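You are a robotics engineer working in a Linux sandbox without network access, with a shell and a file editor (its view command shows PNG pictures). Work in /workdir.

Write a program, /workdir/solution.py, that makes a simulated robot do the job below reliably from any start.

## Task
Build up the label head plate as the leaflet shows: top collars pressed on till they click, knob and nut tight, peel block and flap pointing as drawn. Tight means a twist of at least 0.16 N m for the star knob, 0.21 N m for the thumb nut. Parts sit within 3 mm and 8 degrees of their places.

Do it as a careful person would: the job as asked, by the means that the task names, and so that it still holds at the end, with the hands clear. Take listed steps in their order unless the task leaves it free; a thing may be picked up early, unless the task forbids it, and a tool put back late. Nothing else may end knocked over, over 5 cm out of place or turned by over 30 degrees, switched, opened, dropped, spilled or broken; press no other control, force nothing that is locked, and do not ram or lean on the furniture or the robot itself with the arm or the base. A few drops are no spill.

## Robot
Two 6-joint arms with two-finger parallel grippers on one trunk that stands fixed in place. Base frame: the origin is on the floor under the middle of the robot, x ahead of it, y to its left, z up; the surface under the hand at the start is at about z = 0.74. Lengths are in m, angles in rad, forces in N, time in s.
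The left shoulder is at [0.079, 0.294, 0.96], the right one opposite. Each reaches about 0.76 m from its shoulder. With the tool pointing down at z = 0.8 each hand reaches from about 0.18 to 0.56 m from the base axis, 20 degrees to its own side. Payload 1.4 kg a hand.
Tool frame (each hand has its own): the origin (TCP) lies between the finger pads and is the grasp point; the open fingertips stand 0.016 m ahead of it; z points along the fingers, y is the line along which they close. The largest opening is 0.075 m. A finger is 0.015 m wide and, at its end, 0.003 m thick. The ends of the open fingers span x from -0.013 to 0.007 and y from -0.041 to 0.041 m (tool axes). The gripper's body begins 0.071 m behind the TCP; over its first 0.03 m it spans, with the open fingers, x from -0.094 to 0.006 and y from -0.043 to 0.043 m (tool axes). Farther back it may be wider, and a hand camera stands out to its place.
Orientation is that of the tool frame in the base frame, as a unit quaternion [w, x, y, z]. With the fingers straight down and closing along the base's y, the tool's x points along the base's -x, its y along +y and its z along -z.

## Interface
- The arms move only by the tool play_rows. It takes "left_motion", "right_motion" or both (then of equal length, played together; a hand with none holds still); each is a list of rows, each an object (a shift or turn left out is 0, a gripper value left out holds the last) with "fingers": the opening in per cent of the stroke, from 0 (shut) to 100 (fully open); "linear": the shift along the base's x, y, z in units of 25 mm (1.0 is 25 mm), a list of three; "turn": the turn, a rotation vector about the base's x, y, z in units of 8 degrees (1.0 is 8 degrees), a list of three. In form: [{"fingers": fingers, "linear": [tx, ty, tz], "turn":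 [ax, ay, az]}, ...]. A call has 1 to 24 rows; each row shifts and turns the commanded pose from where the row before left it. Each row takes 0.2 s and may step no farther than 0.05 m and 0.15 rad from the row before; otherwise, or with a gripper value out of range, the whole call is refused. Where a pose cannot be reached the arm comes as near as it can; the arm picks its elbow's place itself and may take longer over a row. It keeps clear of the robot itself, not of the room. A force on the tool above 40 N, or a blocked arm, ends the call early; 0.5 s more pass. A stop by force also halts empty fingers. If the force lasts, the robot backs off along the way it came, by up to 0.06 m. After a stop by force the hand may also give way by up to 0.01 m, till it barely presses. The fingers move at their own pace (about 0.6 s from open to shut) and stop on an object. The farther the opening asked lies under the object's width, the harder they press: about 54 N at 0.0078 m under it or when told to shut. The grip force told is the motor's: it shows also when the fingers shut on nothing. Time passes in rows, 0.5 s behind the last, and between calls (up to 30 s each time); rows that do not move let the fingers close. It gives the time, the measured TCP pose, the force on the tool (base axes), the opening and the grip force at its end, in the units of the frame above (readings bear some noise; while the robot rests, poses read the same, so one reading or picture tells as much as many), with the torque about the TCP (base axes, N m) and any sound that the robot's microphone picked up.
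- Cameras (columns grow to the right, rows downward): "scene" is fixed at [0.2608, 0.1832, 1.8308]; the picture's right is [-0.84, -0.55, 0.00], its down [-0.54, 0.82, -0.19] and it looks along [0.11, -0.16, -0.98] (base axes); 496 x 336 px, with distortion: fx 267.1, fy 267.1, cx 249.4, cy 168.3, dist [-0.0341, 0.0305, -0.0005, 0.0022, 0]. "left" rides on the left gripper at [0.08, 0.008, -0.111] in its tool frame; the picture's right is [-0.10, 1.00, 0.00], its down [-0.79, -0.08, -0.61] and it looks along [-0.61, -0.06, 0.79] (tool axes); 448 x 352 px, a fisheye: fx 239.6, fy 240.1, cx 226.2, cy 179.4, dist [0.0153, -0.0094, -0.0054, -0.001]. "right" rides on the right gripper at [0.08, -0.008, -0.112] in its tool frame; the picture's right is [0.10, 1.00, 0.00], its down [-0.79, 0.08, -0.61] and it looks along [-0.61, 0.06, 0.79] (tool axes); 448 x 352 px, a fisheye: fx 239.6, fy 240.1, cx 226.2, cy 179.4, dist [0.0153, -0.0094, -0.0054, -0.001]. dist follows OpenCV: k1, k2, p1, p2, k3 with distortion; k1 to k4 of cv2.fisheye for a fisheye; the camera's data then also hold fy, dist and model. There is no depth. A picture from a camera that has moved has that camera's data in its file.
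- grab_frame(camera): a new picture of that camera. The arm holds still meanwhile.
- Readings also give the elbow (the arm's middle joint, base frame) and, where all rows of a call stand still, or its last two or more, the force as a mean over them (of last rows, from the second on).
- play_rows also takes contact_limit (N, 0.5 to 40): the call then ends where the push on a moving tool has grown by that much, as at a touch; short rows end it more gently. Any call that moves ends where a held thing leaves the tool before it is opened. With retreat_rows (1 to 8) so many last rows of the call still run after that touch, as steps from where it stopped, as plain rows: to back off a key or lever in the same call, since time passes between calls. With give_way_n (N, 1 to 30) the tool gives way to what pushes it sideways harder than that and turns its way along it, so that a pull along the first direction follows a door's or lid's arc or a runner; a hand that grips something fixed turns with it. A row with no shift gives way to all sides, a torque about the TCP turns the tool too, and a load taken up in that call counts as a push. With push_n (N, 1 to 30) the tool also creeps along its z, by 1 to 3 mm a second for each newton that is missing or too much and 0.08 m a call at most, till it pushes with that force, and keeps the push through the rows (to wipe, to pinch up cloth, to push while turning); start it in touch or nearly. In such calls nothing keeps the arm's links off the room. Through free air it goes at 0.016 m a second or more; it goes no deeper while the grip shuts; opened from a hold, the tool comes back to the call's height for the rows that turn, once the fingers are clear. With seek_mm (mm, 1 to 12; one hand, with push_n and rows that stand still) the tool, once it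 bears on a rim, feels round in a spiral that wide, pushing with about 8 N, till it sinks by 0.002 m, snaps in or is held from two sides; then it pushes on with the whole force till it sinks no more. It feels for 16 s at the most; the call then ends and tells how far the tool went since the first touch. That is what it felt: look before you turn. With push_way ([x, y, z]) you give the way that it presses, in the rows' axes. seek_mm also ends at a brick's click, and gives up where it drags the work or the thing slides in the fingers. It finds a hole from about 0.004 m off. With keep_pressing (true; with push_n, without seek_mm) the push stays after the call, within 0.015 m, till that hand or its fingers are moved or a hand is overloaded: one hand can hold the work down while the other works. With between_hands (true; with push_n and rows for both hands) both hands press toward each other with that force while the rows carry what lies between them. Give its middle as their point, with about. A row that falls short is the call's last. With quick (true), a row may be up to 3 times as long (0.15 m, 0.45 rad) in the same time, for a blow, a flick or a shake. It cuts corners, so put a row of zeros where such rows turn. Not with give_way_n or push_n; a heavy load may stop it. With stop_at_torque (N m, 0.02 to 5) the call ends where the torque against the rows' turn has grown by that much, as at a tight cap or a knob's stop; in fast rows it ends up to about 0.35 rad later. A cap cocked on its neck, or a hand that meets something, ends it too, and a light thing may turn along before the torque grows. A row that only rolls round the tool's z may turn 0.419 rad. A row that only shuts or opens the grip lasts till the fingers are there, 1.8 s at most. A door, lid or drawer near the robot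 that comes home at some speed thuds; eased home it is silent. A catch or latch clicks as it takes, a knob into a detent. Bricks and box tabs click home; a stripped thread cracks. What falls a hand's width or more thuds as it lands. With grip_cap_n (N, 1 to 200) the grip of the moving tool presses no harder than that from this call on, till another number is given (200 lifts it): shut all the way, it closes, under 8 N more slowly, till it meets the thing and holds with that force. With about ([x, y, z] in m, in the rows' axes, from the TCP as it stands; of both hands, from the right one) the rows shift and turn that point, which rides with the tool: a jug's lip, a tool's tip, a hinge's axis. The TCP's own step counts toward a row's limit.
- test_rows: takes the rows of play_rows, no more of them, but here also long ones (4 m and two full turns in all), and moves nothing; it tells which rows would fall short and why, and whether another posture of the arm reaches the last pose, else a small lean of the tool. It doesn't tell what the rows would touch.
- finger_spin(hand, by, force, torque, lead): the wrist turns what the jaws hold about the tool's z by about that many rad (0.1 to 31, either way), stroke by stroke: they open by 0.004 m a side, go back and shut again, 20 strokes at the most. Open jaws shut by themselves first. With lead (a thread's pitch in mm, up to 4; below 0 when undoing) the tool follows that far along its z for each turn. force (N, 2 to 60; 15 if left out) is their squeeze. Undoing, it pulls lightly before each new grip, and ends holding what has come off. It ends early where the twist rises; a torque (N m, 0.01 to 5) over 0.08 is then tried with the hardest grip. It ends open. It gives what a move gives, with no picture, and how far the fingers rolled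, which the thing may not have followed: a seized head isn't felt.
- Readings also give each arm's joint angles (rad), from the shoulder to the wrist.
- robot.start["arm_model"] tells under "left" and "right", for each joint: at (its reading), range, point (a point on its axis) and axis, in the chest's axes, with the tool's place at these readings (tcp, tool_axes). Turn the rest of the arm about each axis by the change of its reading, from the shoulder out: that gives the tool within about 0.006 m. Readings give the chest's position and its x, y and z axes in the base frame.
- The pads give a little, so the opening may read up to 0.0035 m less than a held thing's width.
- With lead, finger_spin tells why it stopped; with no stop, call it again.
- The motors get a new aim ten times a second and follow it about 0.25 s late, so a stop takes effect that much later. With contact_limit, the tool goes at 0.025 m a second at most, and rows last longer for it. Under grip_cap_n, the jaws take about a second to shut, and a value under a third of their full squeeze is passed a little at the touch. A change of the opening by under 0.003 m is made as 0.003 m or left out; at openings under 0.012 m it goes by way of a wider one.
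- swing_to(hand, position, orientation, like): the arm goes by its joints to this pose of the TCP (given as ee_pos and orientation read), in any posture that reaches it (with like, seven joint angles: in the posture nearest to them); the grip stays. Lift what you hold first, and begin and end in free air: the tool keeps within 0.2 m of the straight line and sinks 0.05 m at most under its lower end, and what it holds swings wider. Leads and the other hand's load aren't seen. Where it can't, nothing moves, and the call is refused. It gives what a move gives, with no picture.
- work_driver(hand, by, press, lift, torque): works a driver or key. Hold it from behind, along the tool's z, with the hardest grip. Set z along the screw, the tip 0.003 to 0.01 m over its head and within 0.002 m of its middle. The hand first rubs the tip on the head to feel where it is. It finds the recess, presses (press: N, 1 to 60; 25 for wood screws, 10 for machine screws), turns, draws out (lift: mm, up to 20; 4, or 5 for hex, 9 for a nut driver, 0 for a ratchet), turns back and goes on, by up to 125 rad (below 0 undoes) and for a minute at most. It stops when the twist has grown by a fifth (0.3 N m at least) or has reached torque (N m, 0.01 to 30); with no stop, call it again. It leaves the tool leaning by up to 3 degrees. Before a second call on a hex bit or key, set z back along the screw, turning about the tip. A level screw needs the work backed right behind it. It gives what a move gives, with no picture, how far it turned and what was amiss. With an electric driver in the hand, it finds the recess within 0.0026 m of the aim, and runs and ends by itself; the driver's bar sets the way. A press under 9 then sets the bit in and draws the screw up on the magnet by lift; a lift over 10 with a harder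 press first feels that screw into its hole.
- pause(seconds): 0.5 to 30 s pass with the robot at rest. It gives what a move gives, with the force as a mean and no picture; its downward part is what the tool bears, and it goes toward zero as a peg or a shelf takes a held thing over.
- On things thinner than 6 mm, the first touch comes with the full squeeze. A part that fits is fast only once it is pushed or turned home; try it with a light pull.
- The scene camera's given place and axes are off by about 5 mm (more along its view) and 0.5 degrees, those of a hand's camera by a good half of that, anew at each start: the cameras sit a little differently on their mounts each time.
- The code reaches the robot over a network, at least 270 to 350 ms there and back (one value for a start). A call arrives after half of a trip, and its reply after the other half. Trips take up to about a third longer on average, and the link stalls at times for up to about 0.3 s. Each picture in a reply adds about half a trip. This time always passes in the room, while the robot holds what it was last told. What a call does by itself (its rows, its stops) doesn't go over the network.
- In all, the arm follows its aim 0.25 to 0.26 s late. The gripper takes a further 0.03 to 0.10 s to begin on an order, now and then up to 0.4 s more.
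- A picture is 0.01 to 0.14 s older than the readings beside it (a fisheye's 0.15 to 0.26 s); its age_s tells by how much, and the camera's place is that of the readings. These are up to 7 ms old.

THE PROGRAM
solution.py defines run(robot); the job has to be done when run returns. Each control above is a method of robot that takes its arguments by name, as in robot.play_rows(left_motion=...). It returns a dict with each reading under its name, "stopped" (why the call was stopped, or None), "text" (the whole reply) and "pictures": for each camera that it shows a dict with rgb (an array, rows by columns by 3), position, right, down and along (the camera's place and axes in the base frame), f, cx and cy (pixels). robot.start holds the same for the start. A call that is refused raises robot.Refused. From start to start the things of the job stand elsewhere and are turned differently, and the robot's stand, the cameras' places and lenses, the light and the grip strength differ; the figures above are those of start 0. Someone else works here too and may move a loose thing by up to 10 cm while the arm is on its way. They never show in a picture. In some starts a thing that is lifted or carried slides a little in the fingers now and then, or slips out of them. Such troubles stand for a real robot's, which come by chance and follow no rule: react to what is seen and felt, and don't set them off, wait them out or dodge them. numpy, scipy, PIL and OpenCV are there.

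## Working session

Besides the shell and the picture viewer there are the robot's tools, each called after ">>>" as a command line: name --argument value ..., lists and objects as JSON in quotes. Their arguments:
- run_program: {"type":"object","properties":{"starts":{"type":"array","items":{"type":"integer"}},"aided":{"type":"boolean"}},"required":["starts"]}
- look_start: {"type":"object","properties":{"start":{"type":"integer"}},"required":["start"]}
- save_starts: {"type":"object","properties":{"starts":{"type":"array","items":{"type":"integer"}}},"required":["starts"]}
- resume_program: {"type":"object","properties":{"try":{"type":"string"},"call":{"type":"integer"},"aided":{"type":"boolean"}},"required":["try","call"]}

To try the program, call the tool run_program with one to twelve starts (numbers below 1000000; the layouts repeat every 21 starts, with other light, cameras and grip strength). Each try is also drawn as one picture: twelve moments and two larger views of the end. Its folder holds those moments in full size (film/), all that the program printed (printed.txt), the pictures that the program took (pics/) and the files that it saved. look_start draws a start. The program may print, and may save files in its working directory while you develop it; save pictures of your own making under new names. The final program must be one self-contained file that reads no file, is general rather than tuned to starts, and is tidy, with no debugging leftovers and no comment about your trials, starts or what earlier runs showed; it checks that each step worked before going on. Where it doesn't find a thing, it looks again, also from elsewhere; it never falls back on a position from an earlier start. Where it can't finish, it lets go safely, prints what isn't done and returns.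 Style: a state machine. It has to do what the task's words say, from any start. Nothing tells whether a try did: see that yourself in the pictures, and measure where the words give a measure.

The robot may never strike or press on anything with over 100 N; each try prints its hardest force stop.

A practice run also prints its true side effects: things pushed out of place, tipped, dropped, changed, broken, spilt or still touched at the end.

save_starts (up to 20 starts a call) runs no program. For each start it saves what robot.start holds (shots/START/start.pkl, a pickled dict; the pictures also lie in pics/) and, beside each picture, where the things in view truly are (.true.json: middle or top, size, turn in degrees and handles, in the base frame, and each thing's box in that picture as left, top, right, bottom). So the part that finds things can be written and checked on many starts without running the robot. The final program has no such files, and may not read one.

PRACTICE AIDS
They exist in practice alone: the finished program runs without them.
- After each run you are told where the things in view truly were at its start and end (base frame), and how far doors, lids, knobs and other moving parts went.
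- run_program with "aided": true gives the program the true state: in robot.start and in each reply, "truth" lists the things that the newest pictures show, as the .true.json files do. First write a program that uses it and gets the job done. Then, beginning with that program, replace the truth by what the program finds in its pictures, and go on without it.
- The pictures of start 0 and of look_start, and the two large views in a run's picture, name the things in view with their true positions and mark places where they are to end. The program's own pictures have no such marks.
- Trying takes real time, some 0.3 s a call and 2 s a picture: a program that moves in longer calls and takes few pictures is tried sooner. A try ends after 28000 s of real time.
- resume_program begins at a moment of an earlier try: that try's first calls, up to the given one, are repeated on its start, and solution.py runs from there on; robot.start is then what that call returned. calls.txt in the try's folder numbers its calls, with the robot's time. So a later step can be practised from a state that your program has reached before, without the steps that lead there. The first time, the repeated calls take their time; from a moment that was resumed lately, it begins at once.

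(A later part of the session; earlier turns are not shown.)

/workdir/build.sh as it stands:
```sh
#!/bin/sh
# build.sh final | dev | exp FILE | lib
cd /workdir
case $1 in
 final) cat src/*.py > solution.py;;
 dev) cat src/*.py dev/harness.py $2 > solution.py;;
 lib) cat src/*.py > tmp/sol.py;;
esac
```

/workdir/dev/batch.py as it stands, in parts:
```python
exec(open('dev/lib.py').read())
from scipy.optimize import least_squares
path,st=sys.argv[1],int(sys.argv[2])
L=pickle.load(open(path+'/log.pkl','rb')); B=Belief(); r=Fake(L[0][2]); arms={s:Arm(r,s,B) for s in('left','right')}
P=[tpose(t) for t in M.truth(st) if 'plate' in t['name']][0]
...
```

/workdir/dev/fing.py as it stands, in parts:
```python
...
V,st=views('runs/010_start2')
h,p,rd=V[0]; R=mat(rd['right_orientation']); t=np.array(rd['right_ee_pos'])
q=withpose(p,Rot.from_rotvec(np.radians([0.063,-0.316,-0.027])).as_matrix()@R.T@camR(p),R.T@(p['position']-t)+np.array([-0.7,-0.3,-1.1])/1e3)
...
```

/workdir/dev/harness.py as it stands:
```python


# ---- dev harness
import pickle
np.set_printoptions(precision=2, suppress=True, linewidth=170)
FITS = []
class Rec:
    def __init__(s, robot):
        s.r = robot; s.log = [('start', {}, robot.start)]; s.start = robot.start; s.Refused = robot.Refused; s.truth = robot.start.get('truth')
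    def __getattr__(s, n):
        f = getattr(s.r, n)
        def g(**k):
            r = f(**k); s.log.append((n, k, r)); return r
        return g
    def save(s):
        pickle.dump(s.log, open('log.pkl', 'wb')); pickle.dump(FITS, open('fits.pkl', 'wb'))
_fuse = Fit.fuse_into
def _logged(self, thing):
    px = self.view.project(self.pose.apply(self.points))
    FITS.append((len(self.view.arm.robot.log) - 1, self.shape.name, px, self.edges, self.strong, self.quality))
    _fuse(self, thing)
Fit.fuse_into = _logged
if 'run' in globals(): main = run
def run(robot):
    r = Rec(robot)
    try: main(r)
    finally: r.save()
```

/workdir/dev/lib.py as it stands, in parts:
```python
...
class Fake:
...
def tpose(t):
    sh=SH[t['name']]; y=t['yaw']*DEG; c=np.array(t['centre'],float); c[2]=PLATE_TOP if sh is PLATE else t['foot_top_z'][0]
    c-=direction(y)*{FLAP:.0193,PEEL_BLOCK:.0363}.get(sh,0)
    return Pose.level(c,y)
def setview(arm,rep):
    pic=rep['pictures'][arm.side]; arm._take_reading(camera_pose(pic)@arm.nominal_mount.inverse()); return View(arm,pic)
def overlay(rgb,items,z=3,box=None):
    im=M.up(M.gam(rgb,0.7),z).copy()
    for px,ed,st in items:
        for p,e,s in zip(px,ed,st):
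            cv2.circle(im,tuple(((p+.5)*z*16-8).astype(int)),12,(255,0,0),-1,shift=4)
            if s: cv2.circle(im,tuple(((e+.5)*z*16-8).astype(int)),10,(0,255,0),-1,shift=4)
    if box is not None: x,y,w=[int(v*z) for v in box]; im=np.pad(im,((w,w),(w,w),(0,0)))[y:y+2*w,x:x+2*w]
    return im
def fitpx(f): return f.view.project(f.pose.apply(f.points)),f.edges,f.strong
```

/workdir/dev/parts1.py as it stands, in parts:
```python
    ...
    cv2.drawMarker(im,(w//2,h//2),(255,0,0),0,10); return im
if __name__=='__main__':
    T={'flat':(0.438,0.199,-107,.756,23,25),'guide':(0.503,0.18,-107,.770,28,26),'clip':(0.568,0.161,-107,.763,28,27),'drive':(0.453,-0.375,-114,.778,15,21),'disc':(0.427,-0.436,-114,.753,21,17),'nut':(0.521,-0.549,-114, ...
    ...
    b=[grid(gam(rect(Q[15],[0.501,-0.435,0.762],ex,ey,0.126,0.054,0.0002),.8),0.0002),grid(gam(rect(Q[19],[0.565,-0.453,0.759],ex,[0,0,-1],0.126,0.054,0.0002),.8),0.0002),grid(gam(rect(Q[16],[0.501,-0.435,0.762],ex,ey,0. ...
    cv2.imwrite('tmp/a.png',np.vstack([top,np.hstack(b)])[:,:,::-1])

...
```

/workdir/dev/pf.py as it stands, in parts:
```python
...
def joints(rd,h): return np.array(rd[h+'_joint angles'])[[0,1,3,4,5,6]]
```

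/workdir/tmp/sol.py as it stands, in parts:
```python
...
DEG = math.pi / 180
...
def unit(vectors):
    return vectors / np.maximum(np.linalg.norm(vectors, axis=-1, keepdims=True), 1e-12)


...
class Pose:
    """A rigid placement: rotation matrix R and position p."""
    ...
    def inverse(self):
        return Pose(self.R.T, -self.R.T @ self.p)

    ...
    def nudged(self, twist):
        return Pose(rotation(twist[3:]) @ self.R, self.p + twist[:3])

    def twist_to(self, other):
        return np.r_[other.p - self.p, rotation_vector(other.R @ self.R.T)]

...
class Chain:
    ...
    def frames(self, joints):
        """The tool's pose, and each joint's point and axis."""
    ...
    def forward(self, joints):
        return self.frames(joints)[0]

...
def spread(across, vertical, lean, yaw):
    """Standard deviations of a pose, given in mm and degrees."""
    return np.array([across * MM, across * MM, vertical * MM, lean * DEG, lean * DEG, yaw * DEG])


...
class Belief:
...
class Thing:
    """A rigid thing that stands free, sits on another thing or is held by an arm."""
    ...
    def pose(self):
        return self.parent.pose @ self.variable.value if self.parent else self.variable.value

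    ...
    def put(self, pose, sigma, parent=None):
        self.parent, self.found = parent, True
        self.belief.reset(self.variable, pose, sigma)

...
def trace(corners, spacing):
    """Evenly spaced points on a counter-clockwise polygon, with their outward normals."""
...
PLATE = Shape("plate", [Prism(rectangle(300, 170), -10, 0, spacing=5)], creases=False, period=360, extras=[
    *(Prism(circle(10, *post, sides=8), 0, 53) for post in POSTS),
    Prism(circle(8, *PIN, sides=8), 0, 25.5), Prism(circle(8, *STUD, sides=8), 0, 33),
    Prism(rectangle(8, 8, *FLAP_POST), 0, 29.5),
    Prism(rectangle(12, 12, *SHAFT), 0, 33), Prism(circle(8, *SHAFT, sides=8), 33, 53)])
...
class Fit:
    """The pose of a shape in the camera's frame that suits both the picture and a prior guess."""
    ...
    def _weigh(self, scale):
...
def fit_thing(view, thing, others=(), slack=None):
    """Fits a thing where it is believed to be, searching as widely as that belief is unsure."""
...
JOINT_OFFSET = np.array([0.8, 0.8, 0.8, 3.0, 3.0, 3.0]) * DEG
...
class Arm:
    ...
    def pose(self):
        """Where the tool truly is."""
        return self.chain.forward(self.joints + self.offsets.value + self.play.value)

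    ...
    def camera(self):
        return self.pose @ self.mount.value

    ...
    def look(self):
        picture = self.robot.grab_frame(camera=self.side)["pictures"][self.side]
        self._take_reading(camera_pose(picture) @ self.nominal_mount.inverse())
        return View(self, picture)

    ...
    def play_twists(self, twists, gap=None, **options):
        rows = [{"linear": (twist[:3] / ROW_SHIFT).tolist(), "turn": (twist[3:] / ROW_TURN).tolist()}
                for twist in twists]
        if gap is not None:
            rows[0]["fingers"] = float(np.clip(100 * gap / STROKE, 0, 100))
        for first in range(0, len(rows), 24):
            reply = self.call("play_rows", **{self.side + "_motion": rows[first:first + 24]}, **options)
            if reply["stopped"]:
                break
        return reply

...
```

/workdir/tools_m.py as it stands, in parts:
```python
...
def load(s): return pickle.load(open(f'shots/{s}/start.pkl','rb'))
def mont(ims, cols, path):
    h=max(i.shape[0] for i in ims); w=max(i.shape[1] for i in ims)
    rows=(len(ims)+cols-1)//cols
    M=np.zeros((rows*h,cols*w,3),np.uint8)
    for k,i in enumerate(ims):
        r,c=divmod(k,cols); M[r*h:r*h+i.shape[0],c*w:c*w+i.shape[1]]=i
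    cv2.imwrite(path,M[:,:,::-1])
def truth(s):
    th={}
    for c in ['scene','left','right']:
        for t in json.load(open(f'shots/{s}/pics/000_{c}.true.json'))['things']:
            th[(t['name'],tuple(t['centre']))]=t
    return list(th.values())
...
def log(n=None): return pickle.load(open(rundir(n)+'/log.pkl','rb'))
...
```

```bash
cd /workdir && cat > dev/batch2.py <<'E'
exec(open('dev/lib.py').read())
from scipy.optimize import least_squares
import copy
def getD(path,st):
    fn='tmp/D_'+path.split('/')[-1]+'.pkl'
    L=pickle.load(open(path+'/log.pkl','rb')); B=Belief(); r=Fake(L[0][2]); arms={s:Arm(r,s,B) for s in('left','right')}
    P=[tpose(t) for t in M.truth(st) if 'plate' in t['name']][0]
    plate=Thing(PLATE,B); plate.put(P,np.zeros(6)); D={'left':[],'right':[]}; prev={}
    for n,k,rep in L:
        if n!='grab_frame': continue
        a=arms[k['camera']]; q0=a.joints.copy(); v=setview(a,rep)
        f=fit_thing(v,plate,slack=spread(10,10,2,2))
        if f.count>80 and f.quality>.9: D[a.side].append((a.joints.copy(),f.pose,f.information,np.sign(a.joints-q0)))
    return D,arms,P
def tau(ch,q):
    T,Ps,As=ch.frames(q)
    cm=[(Ps[1]+Ps[2])/2,(Ps[2]+Ps[3])/2,Ps[4],Ps[5]+(T.p-Ps[5])*0.3]; ms=[1.4,1.0,0.7,0.9]; first=[1,2,3,5]
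    return np.array([sum(m*9.81*As[i]@np.cross(c-Ps[i],[0,0,-1]) for c,m,f in zip(cm,ms,first) if f>=i) for i in range(6)])
G={'off':JOINT_OFFSET,'mount':spread(3,3,.3,.3),'plate':spread(.4,.3,.05,.3),'gain':np.full(6,.03),'sag':np.full(6,.01),'back':np.full(6,.003),'base':spread(20,10,1,.01),'sin':np.full(6,.02),'cos':np.full(6,.02),'pts':np.full(18,.003),'axs':np.full(18,.005)}
def solve(D,a,P,use,show=False):
    sig=np.concatenate([G[u] for u in use]); T=[tau(a.chain,d[0]) for d in D]; qm=np.mean([d[0] for d in D],0)
    W=[np.linalg.cholesky(np.linalg.inv(np.linalg.inv(d[2]+np.eye(6))+np.diag(spread(.5,.5,.12,.12)**2))).T for d in D]
    def un(x):
        o={u:np.zeros(len(G[u])) for u in G}; i=0
        for u in use: o[u]=x[i:i+len(G[u])]; i+=len(G[u])
        return o
    def errs(x):
        o=un(x); ch=copy.copy(a.chain); ch.points=ch.points+o['pts'].reshape(6,3); ch.axes=unit(ch.axes+o['axs'].reshape(6,3))
        Bs=Pose(np.eye(3),a.chain.base); Bs=Bs.nudged(o['base'])@Bs.inverse()
        return [d[1].twist_to((Bs@ch.forward(d[0]+o['off']+o['gain']*(d[0]-qm)+o['sag']*t+o['back']*d[3]+o['sin']*np.sin(d[0]-qm)+o['cos']*(1-np.cos(d[0]-qm)))@a.nominal_mount.nudged(o['mount'])).inverse()@P.nudged(o['plate'])) for d,t in zip(D,T)]
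    res=lambda x:np.concatenate([x/sig]+[w@e for w,e in zip(W,errs(x))])
    s=least_squares(res,np.zeros(len(sig)),x_scale=sig,max_nfev=6); o=un(s.x)
    print(a.side,len(D),use[3:],'cost %.0f'%(2*s.cost),'rms',np.std(errs(s.x),0)*[1e3,1e3,1e3,57,57,57])
    if show:
        for u in use: print('    ',u,o[u]*{'mount':[1e3]*3+[57]*3,'plate':[1e3]*3+[57]*3,'base':[1e3]*3+[57]*3,'pts':1e3,'gain':100}.get(u,57.3))
if __name__=='__main__':
    D,arms,P=getD(sys.argv[1],int(sys.argv[2]))
    for s in arms:
        for ex in sys.argv[3:]:
            solve(D[s],arms[s],P,['off','mount','plate']+[e for e in ex.rstrip('!').split(',') if e!='-'],ex.endswith('!'))
E
time python3 dev/batch2.py runs/013_start0 0 - gain! sag back base! sin,cos! pts axs
```

```text
left 45 [] cost 1115 rms [1.63 0.72 0.77 0.1  0.18 0.12]
left 45 ['gain'] cost 615 rms [0.92 0.71 0.67 0.14 0.15 0.23]
     off [-0.91  1.65 -1.42  2.64 -0.14 -0.11]
     mount [ 2.77 -0.29 -6.37  0.01 -0.03  0.01]
     plate [-2.44  1.21  0.29 -0.24  0.28  0.8 ]
     gain [-1.79 -1.05 -0.4  -0.87  0.58 -0.06]
left 45 ['sag'] cost 907 rms [1.42 0.73 0.79 0.11 0.15 0.15]
left 45 ['back'] cost 688 rms [1.09 0.68 0.56 0.1  0.11 0.17]
left 45 ['base'] cost 380 rms [0.95 0.62 0.6  0.17 0.14 0.12]
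     off [ 0.04  1.18 -0.03  2.93 -0.39  0.08]
     mount [ 3.4   0.13 -6.1  -0.02 -0.18  0.  ]
     plate [-0.   -0.    0.01  0.    0.    0.02]
     base [12.43  1.83 -6.34 -0.04 -1.37 -0.  ]
left 45 ['sin', 'cos'] cost 582 rms [0.87 0.66 0.67 0.13 0.15 0.23]
     off [-0.92  1.61 -1.4   2.66 -0.11 -0.11]
     mount [ 2.74 -0.33 -6.16  0.02 -0.03  0.01]
     plate [-2.46  1.22  0.23 -0.25  0.27  0.78]
     sin [-1.04 -0.58 -0.25 -0.59  0.27 -0.05]
     cos [ 0.03 -0.18  0.61 -1.81 -0.96 -0.06]
left 45 ['pts'] cost 419 rms [0.77 0.64 0.57 0.08 0.18 0.13]
left 45 ['axs'] cost 692 rms [1.26 0.63 0.62 0.2  0.11 0.11]
right 30 [] cost 2181 rms [2.02 2.5  1.06 0.35 0.21 0.29]
right 30 ['gain'] cost 1397 rms [1.74 2.24 0.8  0.27 0.33 0.28]
     off [ 1.53 -2.54  2.47 -3.54  0.06 -5.42]
     mount [ 5.91 -0.58  3.84  0.22 -0.29 -0.05]
     plate [2.39 1.37 0.01 0.15 0.23 1.36]
     gain [ 1.42  1.86 -1.07 -1.53 -2.86  0.25]
right 30 ['sag'] cost 1564 rms [1.96 2.25 0.7  0.28 0.27 0.27]
right 30 ['back'] cost 2053 rms [1.89 2.46 0.91 0.31 0.2  0.29]
right 30 ['base'] cost 1136 rms [1.69 2.17 0.85 0.25 0.14 0.22]
     off [-0.18  1.33 -0.77 -4.61 -0.18 -5.71]
     mount [ 3.56 -0.35 -3.6   0.15  0.17 -0.05]
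     plate [ 0.01 -0.   -0.01  0.   -0.    0.06]
     base [-23.83   4.22   6.89  -0.53  -0.33  -0.  ]
right 30 ['sin', 'cos'] cost 1369 rms [1.69 2.24 0.71 0.26 0.33 0.28]
     off [ 1.54 -2.53  2.49 -3.56 -0.   -5.51]
     mount [ 5.82 -0.6   3.88  0.25 -0.3  -0.05]
     plate [2.44 1.39 0.04 0.13 0.21 1.43]
     sin [ 0.84  0.98 -0.75 -0.97 -1.71  0.2 ]
     cos [ 0.34 -1.19  0.53 -0.48  2.36  0.06]
right 30 ['pts'] cost 1202 rms [1.68 2.16 0.55 0.27 0.15 0.21]
right 30 ['axs'] cost 1944 rms [1.81 2.53 1.03 0.27 0.2  0.25]
real	0m23.950s
user	0m25.299s
sys	0m0.090s
```

```bash
cd /workdir && sed -i 's/^    if show:/    solve.E=np.array(errs(s.x)); solve.o=o\n    if show:/' dev/batch2.py && python3 - <<'E'
sys_argv=None
exec(open('dev/batch2.py').read().replace("__name__=='__main__'","False"))
D,arms,P=getD('runs/013_start0',0)
s='right'
solve(D[s],arms[s],P,['off','mount','plate','base'])
for d,e in zip(D[s],solve.E):
    a=arms[s]; tool=P@d[1].inverse()@a.nominal_mount.inverse()
    print((d[0]/DEG).round(0),e*[1e3,1e3,1e3,57,57,57],a.chain.forward(d[0]).twist_to(tool)*[1e3,1e3,1e3,57,57,57])
E
```

```text
right 30 ['base'] cost 1136 rms [1.69 2.17 0.85 0.25 0.14 0.22]
[ 26.   5. 109.  54.  70. -58.] [-0.68 -0.62 -2.43  0.15 -0.27 -0.05] [ 0.97  7.81  8.94  0.76 -6.51  4.76]
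[ 47.  19.  83.  64. 111.  56.] [-0.44  0.79 -0.06 -0.06  0.11  0.37] [-13.85  14.93   5.64   0.32  -2.52   4.86]
[ 34.  38.  59.  65.  84. -19.] [ 0.77  0.88 -0.3  -0.1   0.16 -0.04] [-4.3   9.29  6.17  0.42 -5.15  5.3 ]
[ 41.  53.  38.  79. 101.  51.] [-0.36  1.06  0.72 -0.1   0.08  0.21] [-11.52  12.08   2.37   0.69  -3.06   5.21]
[31. 32. 64. 65. 98. 21.] [ 1.27  0.77  0.02 -0.15  0.01  0.03] [-8.97 10.58  6.35 -0.56 -4.03  5.09]
[21. 27. 76. 57. 92.  6.] [ 0.43 -0.01  0.42 -0.21 -0.04  0.  ] [-6.86  5.9   6.76 -1.07 -4.63  5.1 ]
[40. 39. 72. 50. 88. -6.] [-1.15  0.11 -0.38  0.02 -0.13  0.13] [-5.2   9.5   5.21  0.54 -4.71  4.97]
[44. 55. 47. 62. 96. 20.] [1.75 0.71 0.15 0.09 0.3  0.05] [-10.31  11.9    3.26   0.65  -3.58   5.44]
[45. 34. 63. 60. 97. 15.] [-0.28  0.3  -0.75 -0.01 -0.05  0.31] [-9.25 11.67  6.71  0.19 -4.12  4.73]
[ 20.  26.  74.  80.  77. -90.] [ 0.17  0.53  0.32  0.15  0.18 -0.07] [ 3.73 10.66  6.91  1.   -5.59  5.49]
[23. 48. 54. 81. 76. 81.] [ 0.53  0.59  0.69 -0.5   0.11 -0.08] [-11.21  11.5    2.69   1.47  -5.37   5.47]
[36. 34. 65. 65. 92.  5.] [ 2.1   1.   -0.03 -0.06  0.12 -0.03] [-7.76 11.78  5.71  0.22 -4.35  5.32]
[36. 47. 49. 68. 95. 18.] [ 1.97  0.43 -0.24 -0.05  0.2   0.03] [-9.4  10.86  4.07  0.18 -3.93  5.36]
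[18. 59. 44. 84. 79. 60.] [ 0.43 -0.57  0.56 -0.5   0.08 -0.16] [-11.34   7.76   0.11   1.3   -5.19   5.58]
[45. 49. 46. 72. 98. 30.] [-0.26  0.81  0.29  0.02  0.04  0.16] [-9.87 12.2   2.99  0.78 -3.34  5.21]
[ 31.  48.  58.  56.  86. -12.] [ 0.79  0.08  0.63  0.03  0.06 -0.07] [-5.09  7.72  4.53 -0.09 -5.03  5.24]
[22. 33. 73. 59. 95. 18.] [ 1.95  0.2  -0.44 -0.18  0.13  0.02] [-8.34  7.63  5.71 -0.64 -4.15  5.35]
[28. 18. 91. 51. 88. -4.] [ 1.97  0.21 -0.34 -0.15  0.17  0.  ] [-6.42  8.02  7.79 -0.44 -4.96  5.23]
[32. 51. 55. 54. 87. -9.] [-1.67 -0.05  0.13  0.06 -0.16  0.11] [-4.19  6.05  4.92 -0.14 -4.96  4.91]
[ 36.  50.  51.  62.  77. -36.] [-1.59 -0.65 -1.36  0.11 -0.06  0.18] [-0.6   8.23  4.74  0.95 -5.58  4.9 ]
[23. 60. 39. 83. 89. 49.] [ 0.02 -0.92 -0.09 -0.31  0.06 -0.12] [-11.51   7.98   0.26   0.99  -4.17   5.64]
[ 42.  49.  51.  72. 105.  60.] [ -7.14 -11.23   0.02   0.91  -0.4   -0.92] [-17.79   9.47  -4.87  -0.24  -1.4    5.4 ]
[ 45.  53.  50.  74. 114.  83.] [0.77 1.31 1.03 0.05 0.   0.2 ] [-13.46  16.23   1.66   0.56  -1.61   4.85]
[52. 43. 53. 66. 92.  6.] [-1.55  0.87 -2.15 -0.04  0.21  0.27] [-7.88 11.15  6.1   1.31 -3.83  5.2 ]
[ 65.  50.  43.  70. 107.  43.] [-0.24  1.31  0.46  0.2   0.03  0.2 ] [-14.43  17.1    3.78   0.79  -2.48   4.87]
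[ 26.  53.  51.  71.  69. -74.] [-0.22 -0.26 -0.17  0.19  0.11  0.1 ] [ 2.09  8.81  3.83  1.26 -6.1   5.09]
[ 45.  36.  73.  67. 110.  80.] [0.15 1.29 0.9  0.05 0.07 0.27] [-13.49  16.51   2.73   0.9   -1.83   5.  ]
[ 38.  34.  60.  68.  78. -34.] [-0.85 -0.36 -2.1  -0.26  0.12  0.21] [-0.8   8.54  6.41  1.42 -5.34  5.11]
[ 38.  53.  53.  72. 108.  82.] [ 0.66  0.84 -0.1  -0.01  0.15  0.15] [-13.06  15.1    2.02   0.81  -2.1    5.2 ]
[ 31.  41.  49.  70.  74. -38.] [ 0.52  0.27 -0.41 -0.13  0.19  0.08] [-1.28  8.19  6.34  0.66 -6.    5.07]
```

```bash
cd /workdir && python3 - <<'E'
s=open('dev/batch2.py').read()
s=s.replace("if f.count>80 and f.quality>.9:","if f.count>80 and f.quality>.95 and np.sqrt(np.linalg.inv(f.information+np.eye(6))[:3,:3].trace())<.001:")
s=s.replace("'base':spread(20,10,1,.01)","'base':spread(20,10,.01,.01),'tilt':spread(.01,.01,1,.01)").replace("Bs.nudged(o['base'])","Bs.nudged(o['base']+o['tilt'])")
open('dev/batch2.py','w').write(s)
E
python3 dev/batch2.py runs/013_start0 0 base! base,tilt base,back! base,sag! base,gain base,pts base,axs base,back,sag! base,back,sag,gain base,back,sag,pts base,back,sag,axs,tilt
```

```text
left 41 ['base'] cost 580 rms [1.15 0.8  0.74 0.12 0.2  0.12]
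     off [-0.05  0.17 -0.03  3.11 -0.25 -0.05]
     mount [ 4.17 -0.06 -5.09 -0.01 -0.25  0.01]
     plate [-0.01 -0.    0.   -0.2   0.42  0.01]
     base [13.77  1.69 -2.78  0.01 -0.02  0.  ]
left 41 ['base', 'tilt'] cost 350 rms [0.95 0.6  0.62 0.17 0.13 0.12]
left 41 ['base', 'back'] cost 316 rms [0.63 0.6  0.54 0.1  0.13 0.14]
     off [ 0.03  0.13 -0.1   3.05 -0.2   0.03]
     mount [ 3.39 -0.2  -6.69 -0.01 -0.18  0.01]
     plate [-0.01 -0.    0.   -0.22  0.34  0.02]
     base [13.    2.55 -5.12  0.01 -0.01 -0.  ]
     back [-0.14  0.01 -0.04 -0.05 -0.01 -0.04]
left 41 ['base', 'sag'] cost 384 rms [0.82 0.65 0.63 0.13 0.16 0.12]
     off [ 0.01 -1.78  0.65  2.95 -0.12  0.  ]
     mount [ 3.51 -0.06 -4.11  0.   -0.17  0.01]
     plate [-0.01 -0.    0.01 -0.17  0.3   0.02]
     base [15.34  0.36 -5.7   0.01 -0.01 -0.  ]
     sag [-0.    0.09  0.01  0.46  0.13 -0.  ]
left 41 ['base', 'gain'] cost 357 rms [0.75 0.63 0.66 0.11 0.13 0.15]
left 41 ['base', 'pts'] cost 333 rms [0.77 0.61 0.59 0.08 0.17 0.13]
left 41 ['base', 'axs'] cost 331 rms [0.96 0.55 0.61 0.16 0.12 0.1 ]
left 41 ['base', 'back', 'sag'] cost 227 rms [0.46 0.47 0.44 0.11 0.11 0.12]
     off [ 0.07 -0.91  0.04  2.82 -0.14  0.06]
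     mount [ 3.18 -0.15 -5.37 -0.01 -0.17  0.01]
     plate [-0.01 -0.    0.   -0.2   0.29  0.03]
     base [13.61  2.   -5.11  0.01 -0.01 -0.  ]
     back [-0.12 -0.01 -0.01 -0.01 -0.04 -0.04]
     sag [-0.    0.06  0.04  0.38 -0.06  0.  ]
left 41 ['base', 'back', 'sag', 'gain'] cost 218 rms [0.45 0.45 0.45 0.11 0.1  0.13]
left 41 ['base', 'back', 'sag', 'pts'] cost 199 rms [0.46 0.45 0.43 0.09 0.1  0.13]
left 41 ['base', 'back', 'sag', 'axs', 'tilt'] cost 79 rms [0.39 0.27 0.35 0.09 0.08 0.06]
right 27 ['base'] cost 1191 rms [1.81 2.27 0.7  0.3  0.15 0.22]
     off [-0.14  1.4  -0.93 -4.54 -0.   -5.75]
     mount [ 3.47 -0.12 -4.13  0.19  0.16 -0.06]
     plate [ 0.01 -0.   -0.01  0.26  0.15  0.06]
     base [-23.5    3.17   5.94  -0.01  -0.01  -0.  ]
right 27 ['base', 'tilt'] cost 1112 rms [1.75 2.28 0.71 0.25 0.15 0.23]
right 27 ['base', 'back'] cost 911 rms [1.27 2.16 0.49 0.27 0.12 0.21]
     off [-0.17  2.   -1.64 -4.39  0.01 -5.77]
     mount [ 3.15 -0.22 -4.71  0.19  0.11 -0.06]
     plate [ 0.01 -0.   -0.01  0.25  0.13  0.06]
     base [-25.36   2.34   6.5   -0.01  -0.01  -0.  ]
     back [-0.13 -0.03  0.04 -0.07 -0.1  -0.05]
right 27 ['base', 'sag'] cost 1117 rms [1.75 2.28 0.58 0.23 0.17 0.22]
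     off [-0.08 -0.5  -0.18 -4.42  0.04 -5.67]
     mount [ 4.22 -0.12 -0.85  0.18  0.14 -0.06]
     plate [ 0.01 -0.   -0.01  0.24  0.15  0.05]
     base [-20.68   4.52   5.7   -0.01  -0.01  -0.  ]
     sag [-0.    0.08  0.04 -0.01  1.38 -0.04]
right 27 ['base', 'gain'] cost 1105 rms [1.76 2.27 0.57 0.22 0.17 0.22]
right 27 ['base', 'pts'] cost 1112 rms [1.76 2.25 0.48 0.28 0.15 0.22]
right 27 ['base', 'axs'] cost 1085 rms [1.69 2.27 0.68 0.24 0.14 0.23]
right 27 ['base', 'back', 'sag'] cost 863 rms [1.26 2.16 0.46 0.22 0.11 0.2 ]
     off [-0.11  0.36 -0.57 -4.28  0.03 -5.7 ]
     mount [ 3.76 -0.21 -2.08  0.18  0.1  -0.06]
     plate [ 0.01 -0.   -0.01  0.24  0.14  0.05]
     base [-22.91   3.38   5.96  -0.01  -0.01  -0.  ]
     back [-0.11 -0.04  0.04 -0.07 -0.09 -0.05]
     sag [ 0.    0.07 -0.05  0.06  1.05 -0.02]
right 27 ['base', 'back', 'sag', 'gain'] cost 847 rms [1.27 2.15 0.49 0.21 0.12 0.19]
right 27 ['base', 'back', 'sag', 'pts'] cost 814 rms [1.26 2.11 0.44 0.21 0.1  0.19]
right 27 ['base', 'back', 'sag', 'axs', 'tilt'] cost 777 rms [1.23 2.13 0.45 0.18 0.11 0.19]
```

```bash
cd /workdir && python3 - <<'E'
exec(open('dev/lib.py').read())
L=M.log(13); B=Belief(); r=Fake(L[0][2]); a=Arm(r,'right',B)
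P=[tpose(t) for t in M.truth(0) if 'plate' in t['name']][0]
plate=Thing(PLATE,B); plate.put(P,np.zeros(6)); ims=[]; dd=[]
for n,k,rep in L:
    if n=='play_rows': last=rep
    if n!='grab_frame' or k['camera']!='right': continue
    v=setview(a,rep); f=fit_thing(v,plate,slack=spread(10,10,2,2))
    dd.append(np.linalg.norm(a.reading.p-last['right_ee_pos'])*1e3)
    if np.abs(a.joints/DEG-[42,49,51,72,105,60]).max()<1 or (f.quality<.95 and len(ims)<3):
        print(a.joints/DEG,dd[-1],f.count,f.quality,rep['pictures']['right']['age_s']); ims.append(overlay(rep['pictures']['right']['rgb'],[fitpx(f)],2))
print(np.array(dd))
M.mont(ims,2,'tmp/a.png')
E
```

```text
[ 51.04  44.27  55.66  82.49  95.43 -67.14] 1.813600005764047 139 0.5683453237410072 0.229
[ 34.52  31.68  88.12  44.85  72.05 -49.17] 1.32422730146137 110 0.6181818181818182 0.232
[ 46.66  33.38  67.87  75.06  87.65 -31.73] 0.8534548809215557 156 0.5833333333333334 0.217
[ 41.51  49.16  51.47  71.99 104.83  60.44] 0.5661003630808277 155 1.0 0.234
[1.19 0.58 0.7  0.68 0.5  0.41 0.63 1.81 0.37 0.73 1.06 1.32 0.85 1.33 0.87 1.6  0.6  0.35 0.9  0.34 0.71 0.4  1.16 1.51 0.38 0.94 1.13 0.86 0.35 0.57 0.68 0.75 0.49
 0.69 1.96 1.54 1.5  0.53 1.01 2.35 1.28 1.07 1.45 1.19 1.19]
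```

View /workdir/tmp/a.png

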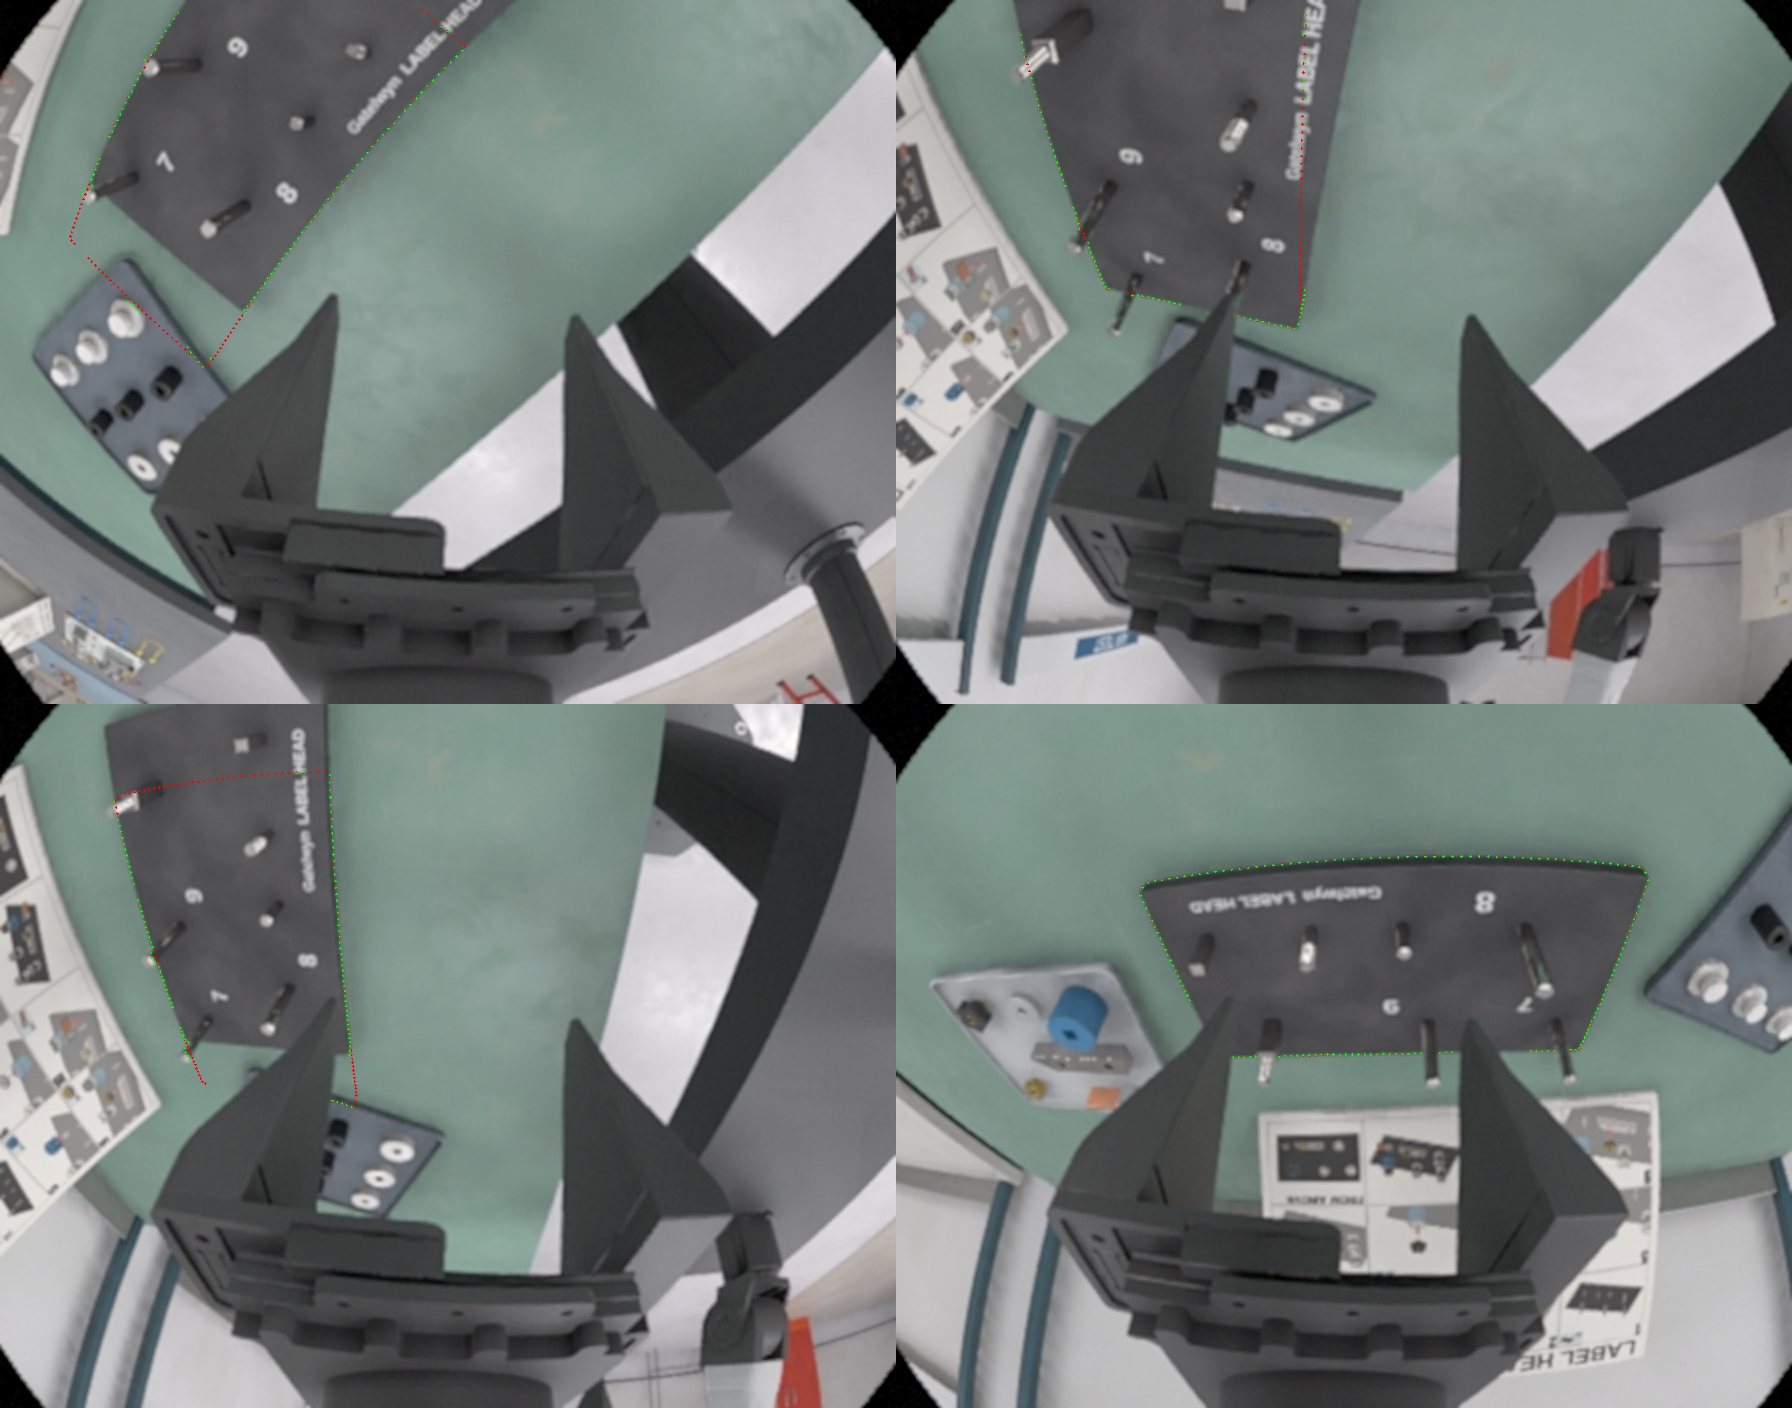

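```bash
cd /workdir && python3 - <<'E'
exec(open('dev/lib.py').read())
L=M.log(13); B=Belief(); r=Fake(L[0][2]); a=Arm(r,'right',B)
P=[tpose(t) for t in M.truth(0) if 'plate' in t['name']][0]
plate=Thing(PLATE,B); plate.put(P,np.zeros(6)); ims=[]; dd=[]
for i,(n,k,rep) in enumerate(L):
    if n=='play_rows': last=rep; lk=k
    if n!='grab_frame' or k['camera']!='right': continue
    v=setview(a,rep)
    if np.abs(a.joints/DEG-[42,49,51,72,105,60]).max()<1:
        f=fit_thing(v,plate,slack=spread(10,10,2,2)); print(f._weigh(.4)); print(last['t'],len(lk['right_motion']),last['stopped'],last['right_ft_force'])
        g=Fit(v,PLATE,f.pose,np.diag(spread(10,10,2,2)**2),[4,2.5,2,2,2]); print(f.pose.twist_to(g.pose)*1e3,np.median(abs(g._weigh(.4))))
E
```

```text
[-0.04  0.03  0.05 -0.02  0.08  0.   -0.03  0.05  0.    0.04 -0.04 -0.06  0.05  0.09 -0.05 -0.21 -0.07 -0.01 -0.05 -0.02 -0.02 -0.01 -0.04 -0.06  0.1  -0.34  0.    0.04
  0.13  0.18  0.13  0.17  0.24  0.29  0.14  0.03  0.05  0.01 -0.01 -0.08 -0.17 -0.1  -0.06 -0.07 -0.08 -0.1  -0.25 -0.04 -0.13  0.03  0.11  0.11 -0.03 -0.11 -0.17 -0.06
 -0.1   0.36  0.14  0.19  0.1  -0.03 -0.1  -0.05  0.05  0.1   0.09 -0.01  0.07 -0.03 -0.1  -0.1   0.04  0.1   0.1  -0.09 -0.1   0.1  -0.03 -0.11  0.02  0.07 -0.13  0.14
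 -0.09 -0.05  0.   -0.06  0.05 -0.05 -0.04  0.01 -0.07  0.09  0.05 -0.01 -0.09 -0.12  0.01 -0.04 -0.05 -0.03  0.   -0.19 -0.17 -0.16 -0.    0.12  0.02 -0.08 -0.02  0.05
 -0.09 -0.08 -0.02  0.07  0.04  0.01  0.08  0.07 -0.05 -0.05  0.12  0.16 -0.02  0.04  0.15  0.01 -0.1  -0.16 -0.06  0.25  0.1  -0.06 -0.05  0.11  0.06 -0.11 -0.19  0.05
  0.04 -0.   -0.04 -0.06  0.03 -0.03 -0.06 -0.06  0.07 -0.    0.08 -0.04  0.19  0.35  0.39]
120.3 5 None [-7.1, -5.9, -3.4]
[ 0.    0.   -0.    0.04 -0.05 -0.02] 0.0621080875885021
```

```bash
cd /workdir && grep -n -B3 -A3 " 120.3 s" runs/013_start0/calls.txt; cat > dev/e_x.py <<'E'
def main(r):
    for k in range(3): r.grab_frame(camera='right')
E
./build.sh dev dev/e_x.py; python3 - <<'E'
exec(open('dev/lib.py').read())
L=M.log(13)
for i,(n,k,rep) in enumerate(L):
    if n=='play_rows' and 113<rep['t']<125: print(i,rep['t'],rep['right_joint angles'],rep['right_ee_pos'],rep['text'][-300:] if rep['t']==120.3 else ''); 
    if n=='play_rows' and rep['t']==120.3: print(np.array([r['linear']+r['turn'] for r in k['right_motion']]))
E
```

```text
59-59 112.6 s grab_frame
60-60 118.0 s play_rows
61-61 118.3 s grab_frame
62:62 120.3 s play_rows
63-63 120.6 s grab_frame
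64-64 122.7 s play_rows
65-65 123.0 s grab_frame
60 118.0 [0.405, 1.045, 0.0, 0.674, 1.443, 1.546, 0.857] [0.4733, -0.0819, 0.8767] 
62 120.3 [0.723, 0.86, 0.0, 0.895, 1.258, 1.827, 1.054] [0.4244, 0.0146, 0.901] 751
right_grasp_force: 0.0
right_joint angles: [0.723, 0.86, 0.0, 0.895, 1.258, 1.827, 1.054]
right_elbow: [0.2248, -0.1539, 1.1322]
right joints allow a turn about the tool's z of: [0.873, -3.142]
chest position: [0.0002, 0.0002, 0.96]
chest axes: [[1.0, 0.0, 0.0], [0.0, 1.0, 0.0], [0.0, 0.0, 1.0]]
[[ 0.    0.    0.14  0.   -0.   -0.  ]
 [-0.53  1.41  0.41 -0.44 -0.7   0.3 ]
 [-0.66  1.38  0.41 -0.31 -0.76  0.26]
 [-0.67  1.14  0.35 -0.15 -0.69  0.2 ]
 [ 0.    0.    0.    0.    0.    0.  ]]
64 122.7 [0.777, 0.92, 0.0, 0.864, 1.288, 1.988, 1.445] [0.4314, 0.0266, 0.8837] 
```

>>> resume_program --try "013_start0" --call 62

```text
start 0: the program ran to its end; ended at 122 s after 3 calls; force stops 0; side effects: none; picture: runs/014_start0/film.png
truly, at the start (base frame, m): label head plate middle [0.523, 0.032, 0.774], turned -94.0 degrees; flat collar middle [0.472, 0.449, 0.75], turned -114.0 degrees; guide roller middle [0.534, 0.421, 0.757], turned -114.0 degrees; flat collar middle [0.445, 0.388, 0.75], turned -114.0 degrees; guide roller middle [0.507, 0.36, 0.757], turned -114.0 degrees; flat collar middle [0.418, 0.328, 0.75], turned -114.0 degrees; guide roller middle [0.48, 0.3, 0.757], turned -114.0 degrees; drive roller middle [0.523, -0.222, 0.761], turned -99.0 degrees; clamp disc middle [0.513, -0.287, 0.748], turned -99.0 degrees; peel block middle [0.585, -0.268, 0.753], turned -99.0 degrees; wipe-down flap middle [0.651, -0.269, 0.757], turned -99.0 degrees; clip-on collar middle [0.596, 0.392, 0.753], turned -24.0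 degrees; clip-on collar middle [0.569, 0.332, 0.753], turned -24.0 degrees; clip-on collar middle [0.542, 0.272, 0.753], turned -24.0 degrees; star knob middle [0.503, -0.348, 0.753], turned -9.0 degrees; thumb nut middle [0.632, -0.373, 0.752], turned -9.0 degrees
truly, at the end (base frame, m): label head plate middle [0.523, 0.032, 0.774], turned -94.0 degrees; flat collar middle [0.472, 0.449, 0.75], turned -114.0 degrees; guide roller middle [0.534, 0.421, 0.757], turned -114.0 degrees; flat collar middle [0.445, 0.388, 0.75], turned -114.0 degrees; guide roller middle [0.507, 0.36, 0.757], turned -114.0 degrees; flat collar middle [0.418, 0.328, 0.75], turned -114.0 degrees; guide roller middle [0.48, 0.3, 0.757], turned -114.0 degrees; drive roller middle [0.523, -0.222, 0.761], turned -99.0 degrees; clamp disc middle [0.513, -0.287, 0.748], turned -99.0 degrees; peel block middle [0.585, -0.268, 0.753], turned -99.0 degrees; wipe-down flap middle [0.651, -0.269, 0.757], turned -99.0 degrees; clip-on collar middle [0.596, 0.392, 0.753], turned -24.0 degrees; clip-on collar middle [0.569, 0.332, 0.753], turned -24.0 degrees; clip-on collar middle [0.542, 0.272, 0.753], turned -24.0 degrees; star knob middle [0.503, -0.348, 0.753], turned -9.0 degrees; thumb nut middle [0.632, -0.373, 0.752], turned -9.0 degrees
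```

```bash
cd /workdir && python3 - <<'E'
exec(open('dev/lib.py').read())
L=M.log(13); L2=M.log(14); print(L2[0][2].keys(), list(L2[0][2].get('pictures',{})))
B=Belief(); r=Fake(L[0][2]); a=Arm(r,'right',B)
P=[tpose(t) for t in M.truth(0) if 'plate' in t['name']][0]
plate=Thing(PLATE,B); plate.put(P,np.zeros(6))
for n,k,rep in [L[63]]+L2[1:]:
    v=setview(a,rep); f=fit_thing(v,plate,slack=spread(10,10,2,2))
    print(f.quality,a.reading.p*1e3,a.camera.twist_to(P@f.pose.inverse())*[1e3,1e3,1e3,57,57,57],rep['pictures']['right']['age_s'])
E
```

```text
dict_keys(['stopped', 'text', 't', 'left_ee_pos', 'left_orientation', 'left_ft_force', 'left_moment', 'left_finger_gap', 'left_grasp_force', 'left_joint angles', 'left_elbow', 'right_ee_pos', 'right_orientation', 'right_ft_force', 'right_moment', 'right_finger_gap', 'right_grasp_force', 'right_joint angles', 'right_elbow', "right joints allow a turn about the tool's z of", 'chest position', 'chest axes', 'pictures', 'arm_model']) []
1.0 [424.49  15.15 901.1 ] [-22.28  -0.17  -7.57  -0.24  -1.4    5.4 ] 0.234
1.0 [424.49  15.15 901.21] [-22.24  -0.17  -7.66  -0.26  -1.39   5.41] 0.224
1.0 [425.94  16.18 903.2 ] [-19.35   2.86  -1.99   0.79  -2.62   5.39] 0.223
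1.0 [425.95  16.18 903.22] [-19.24   3.12  -1.99   0.75  -2.61   5.37] 0.229
```

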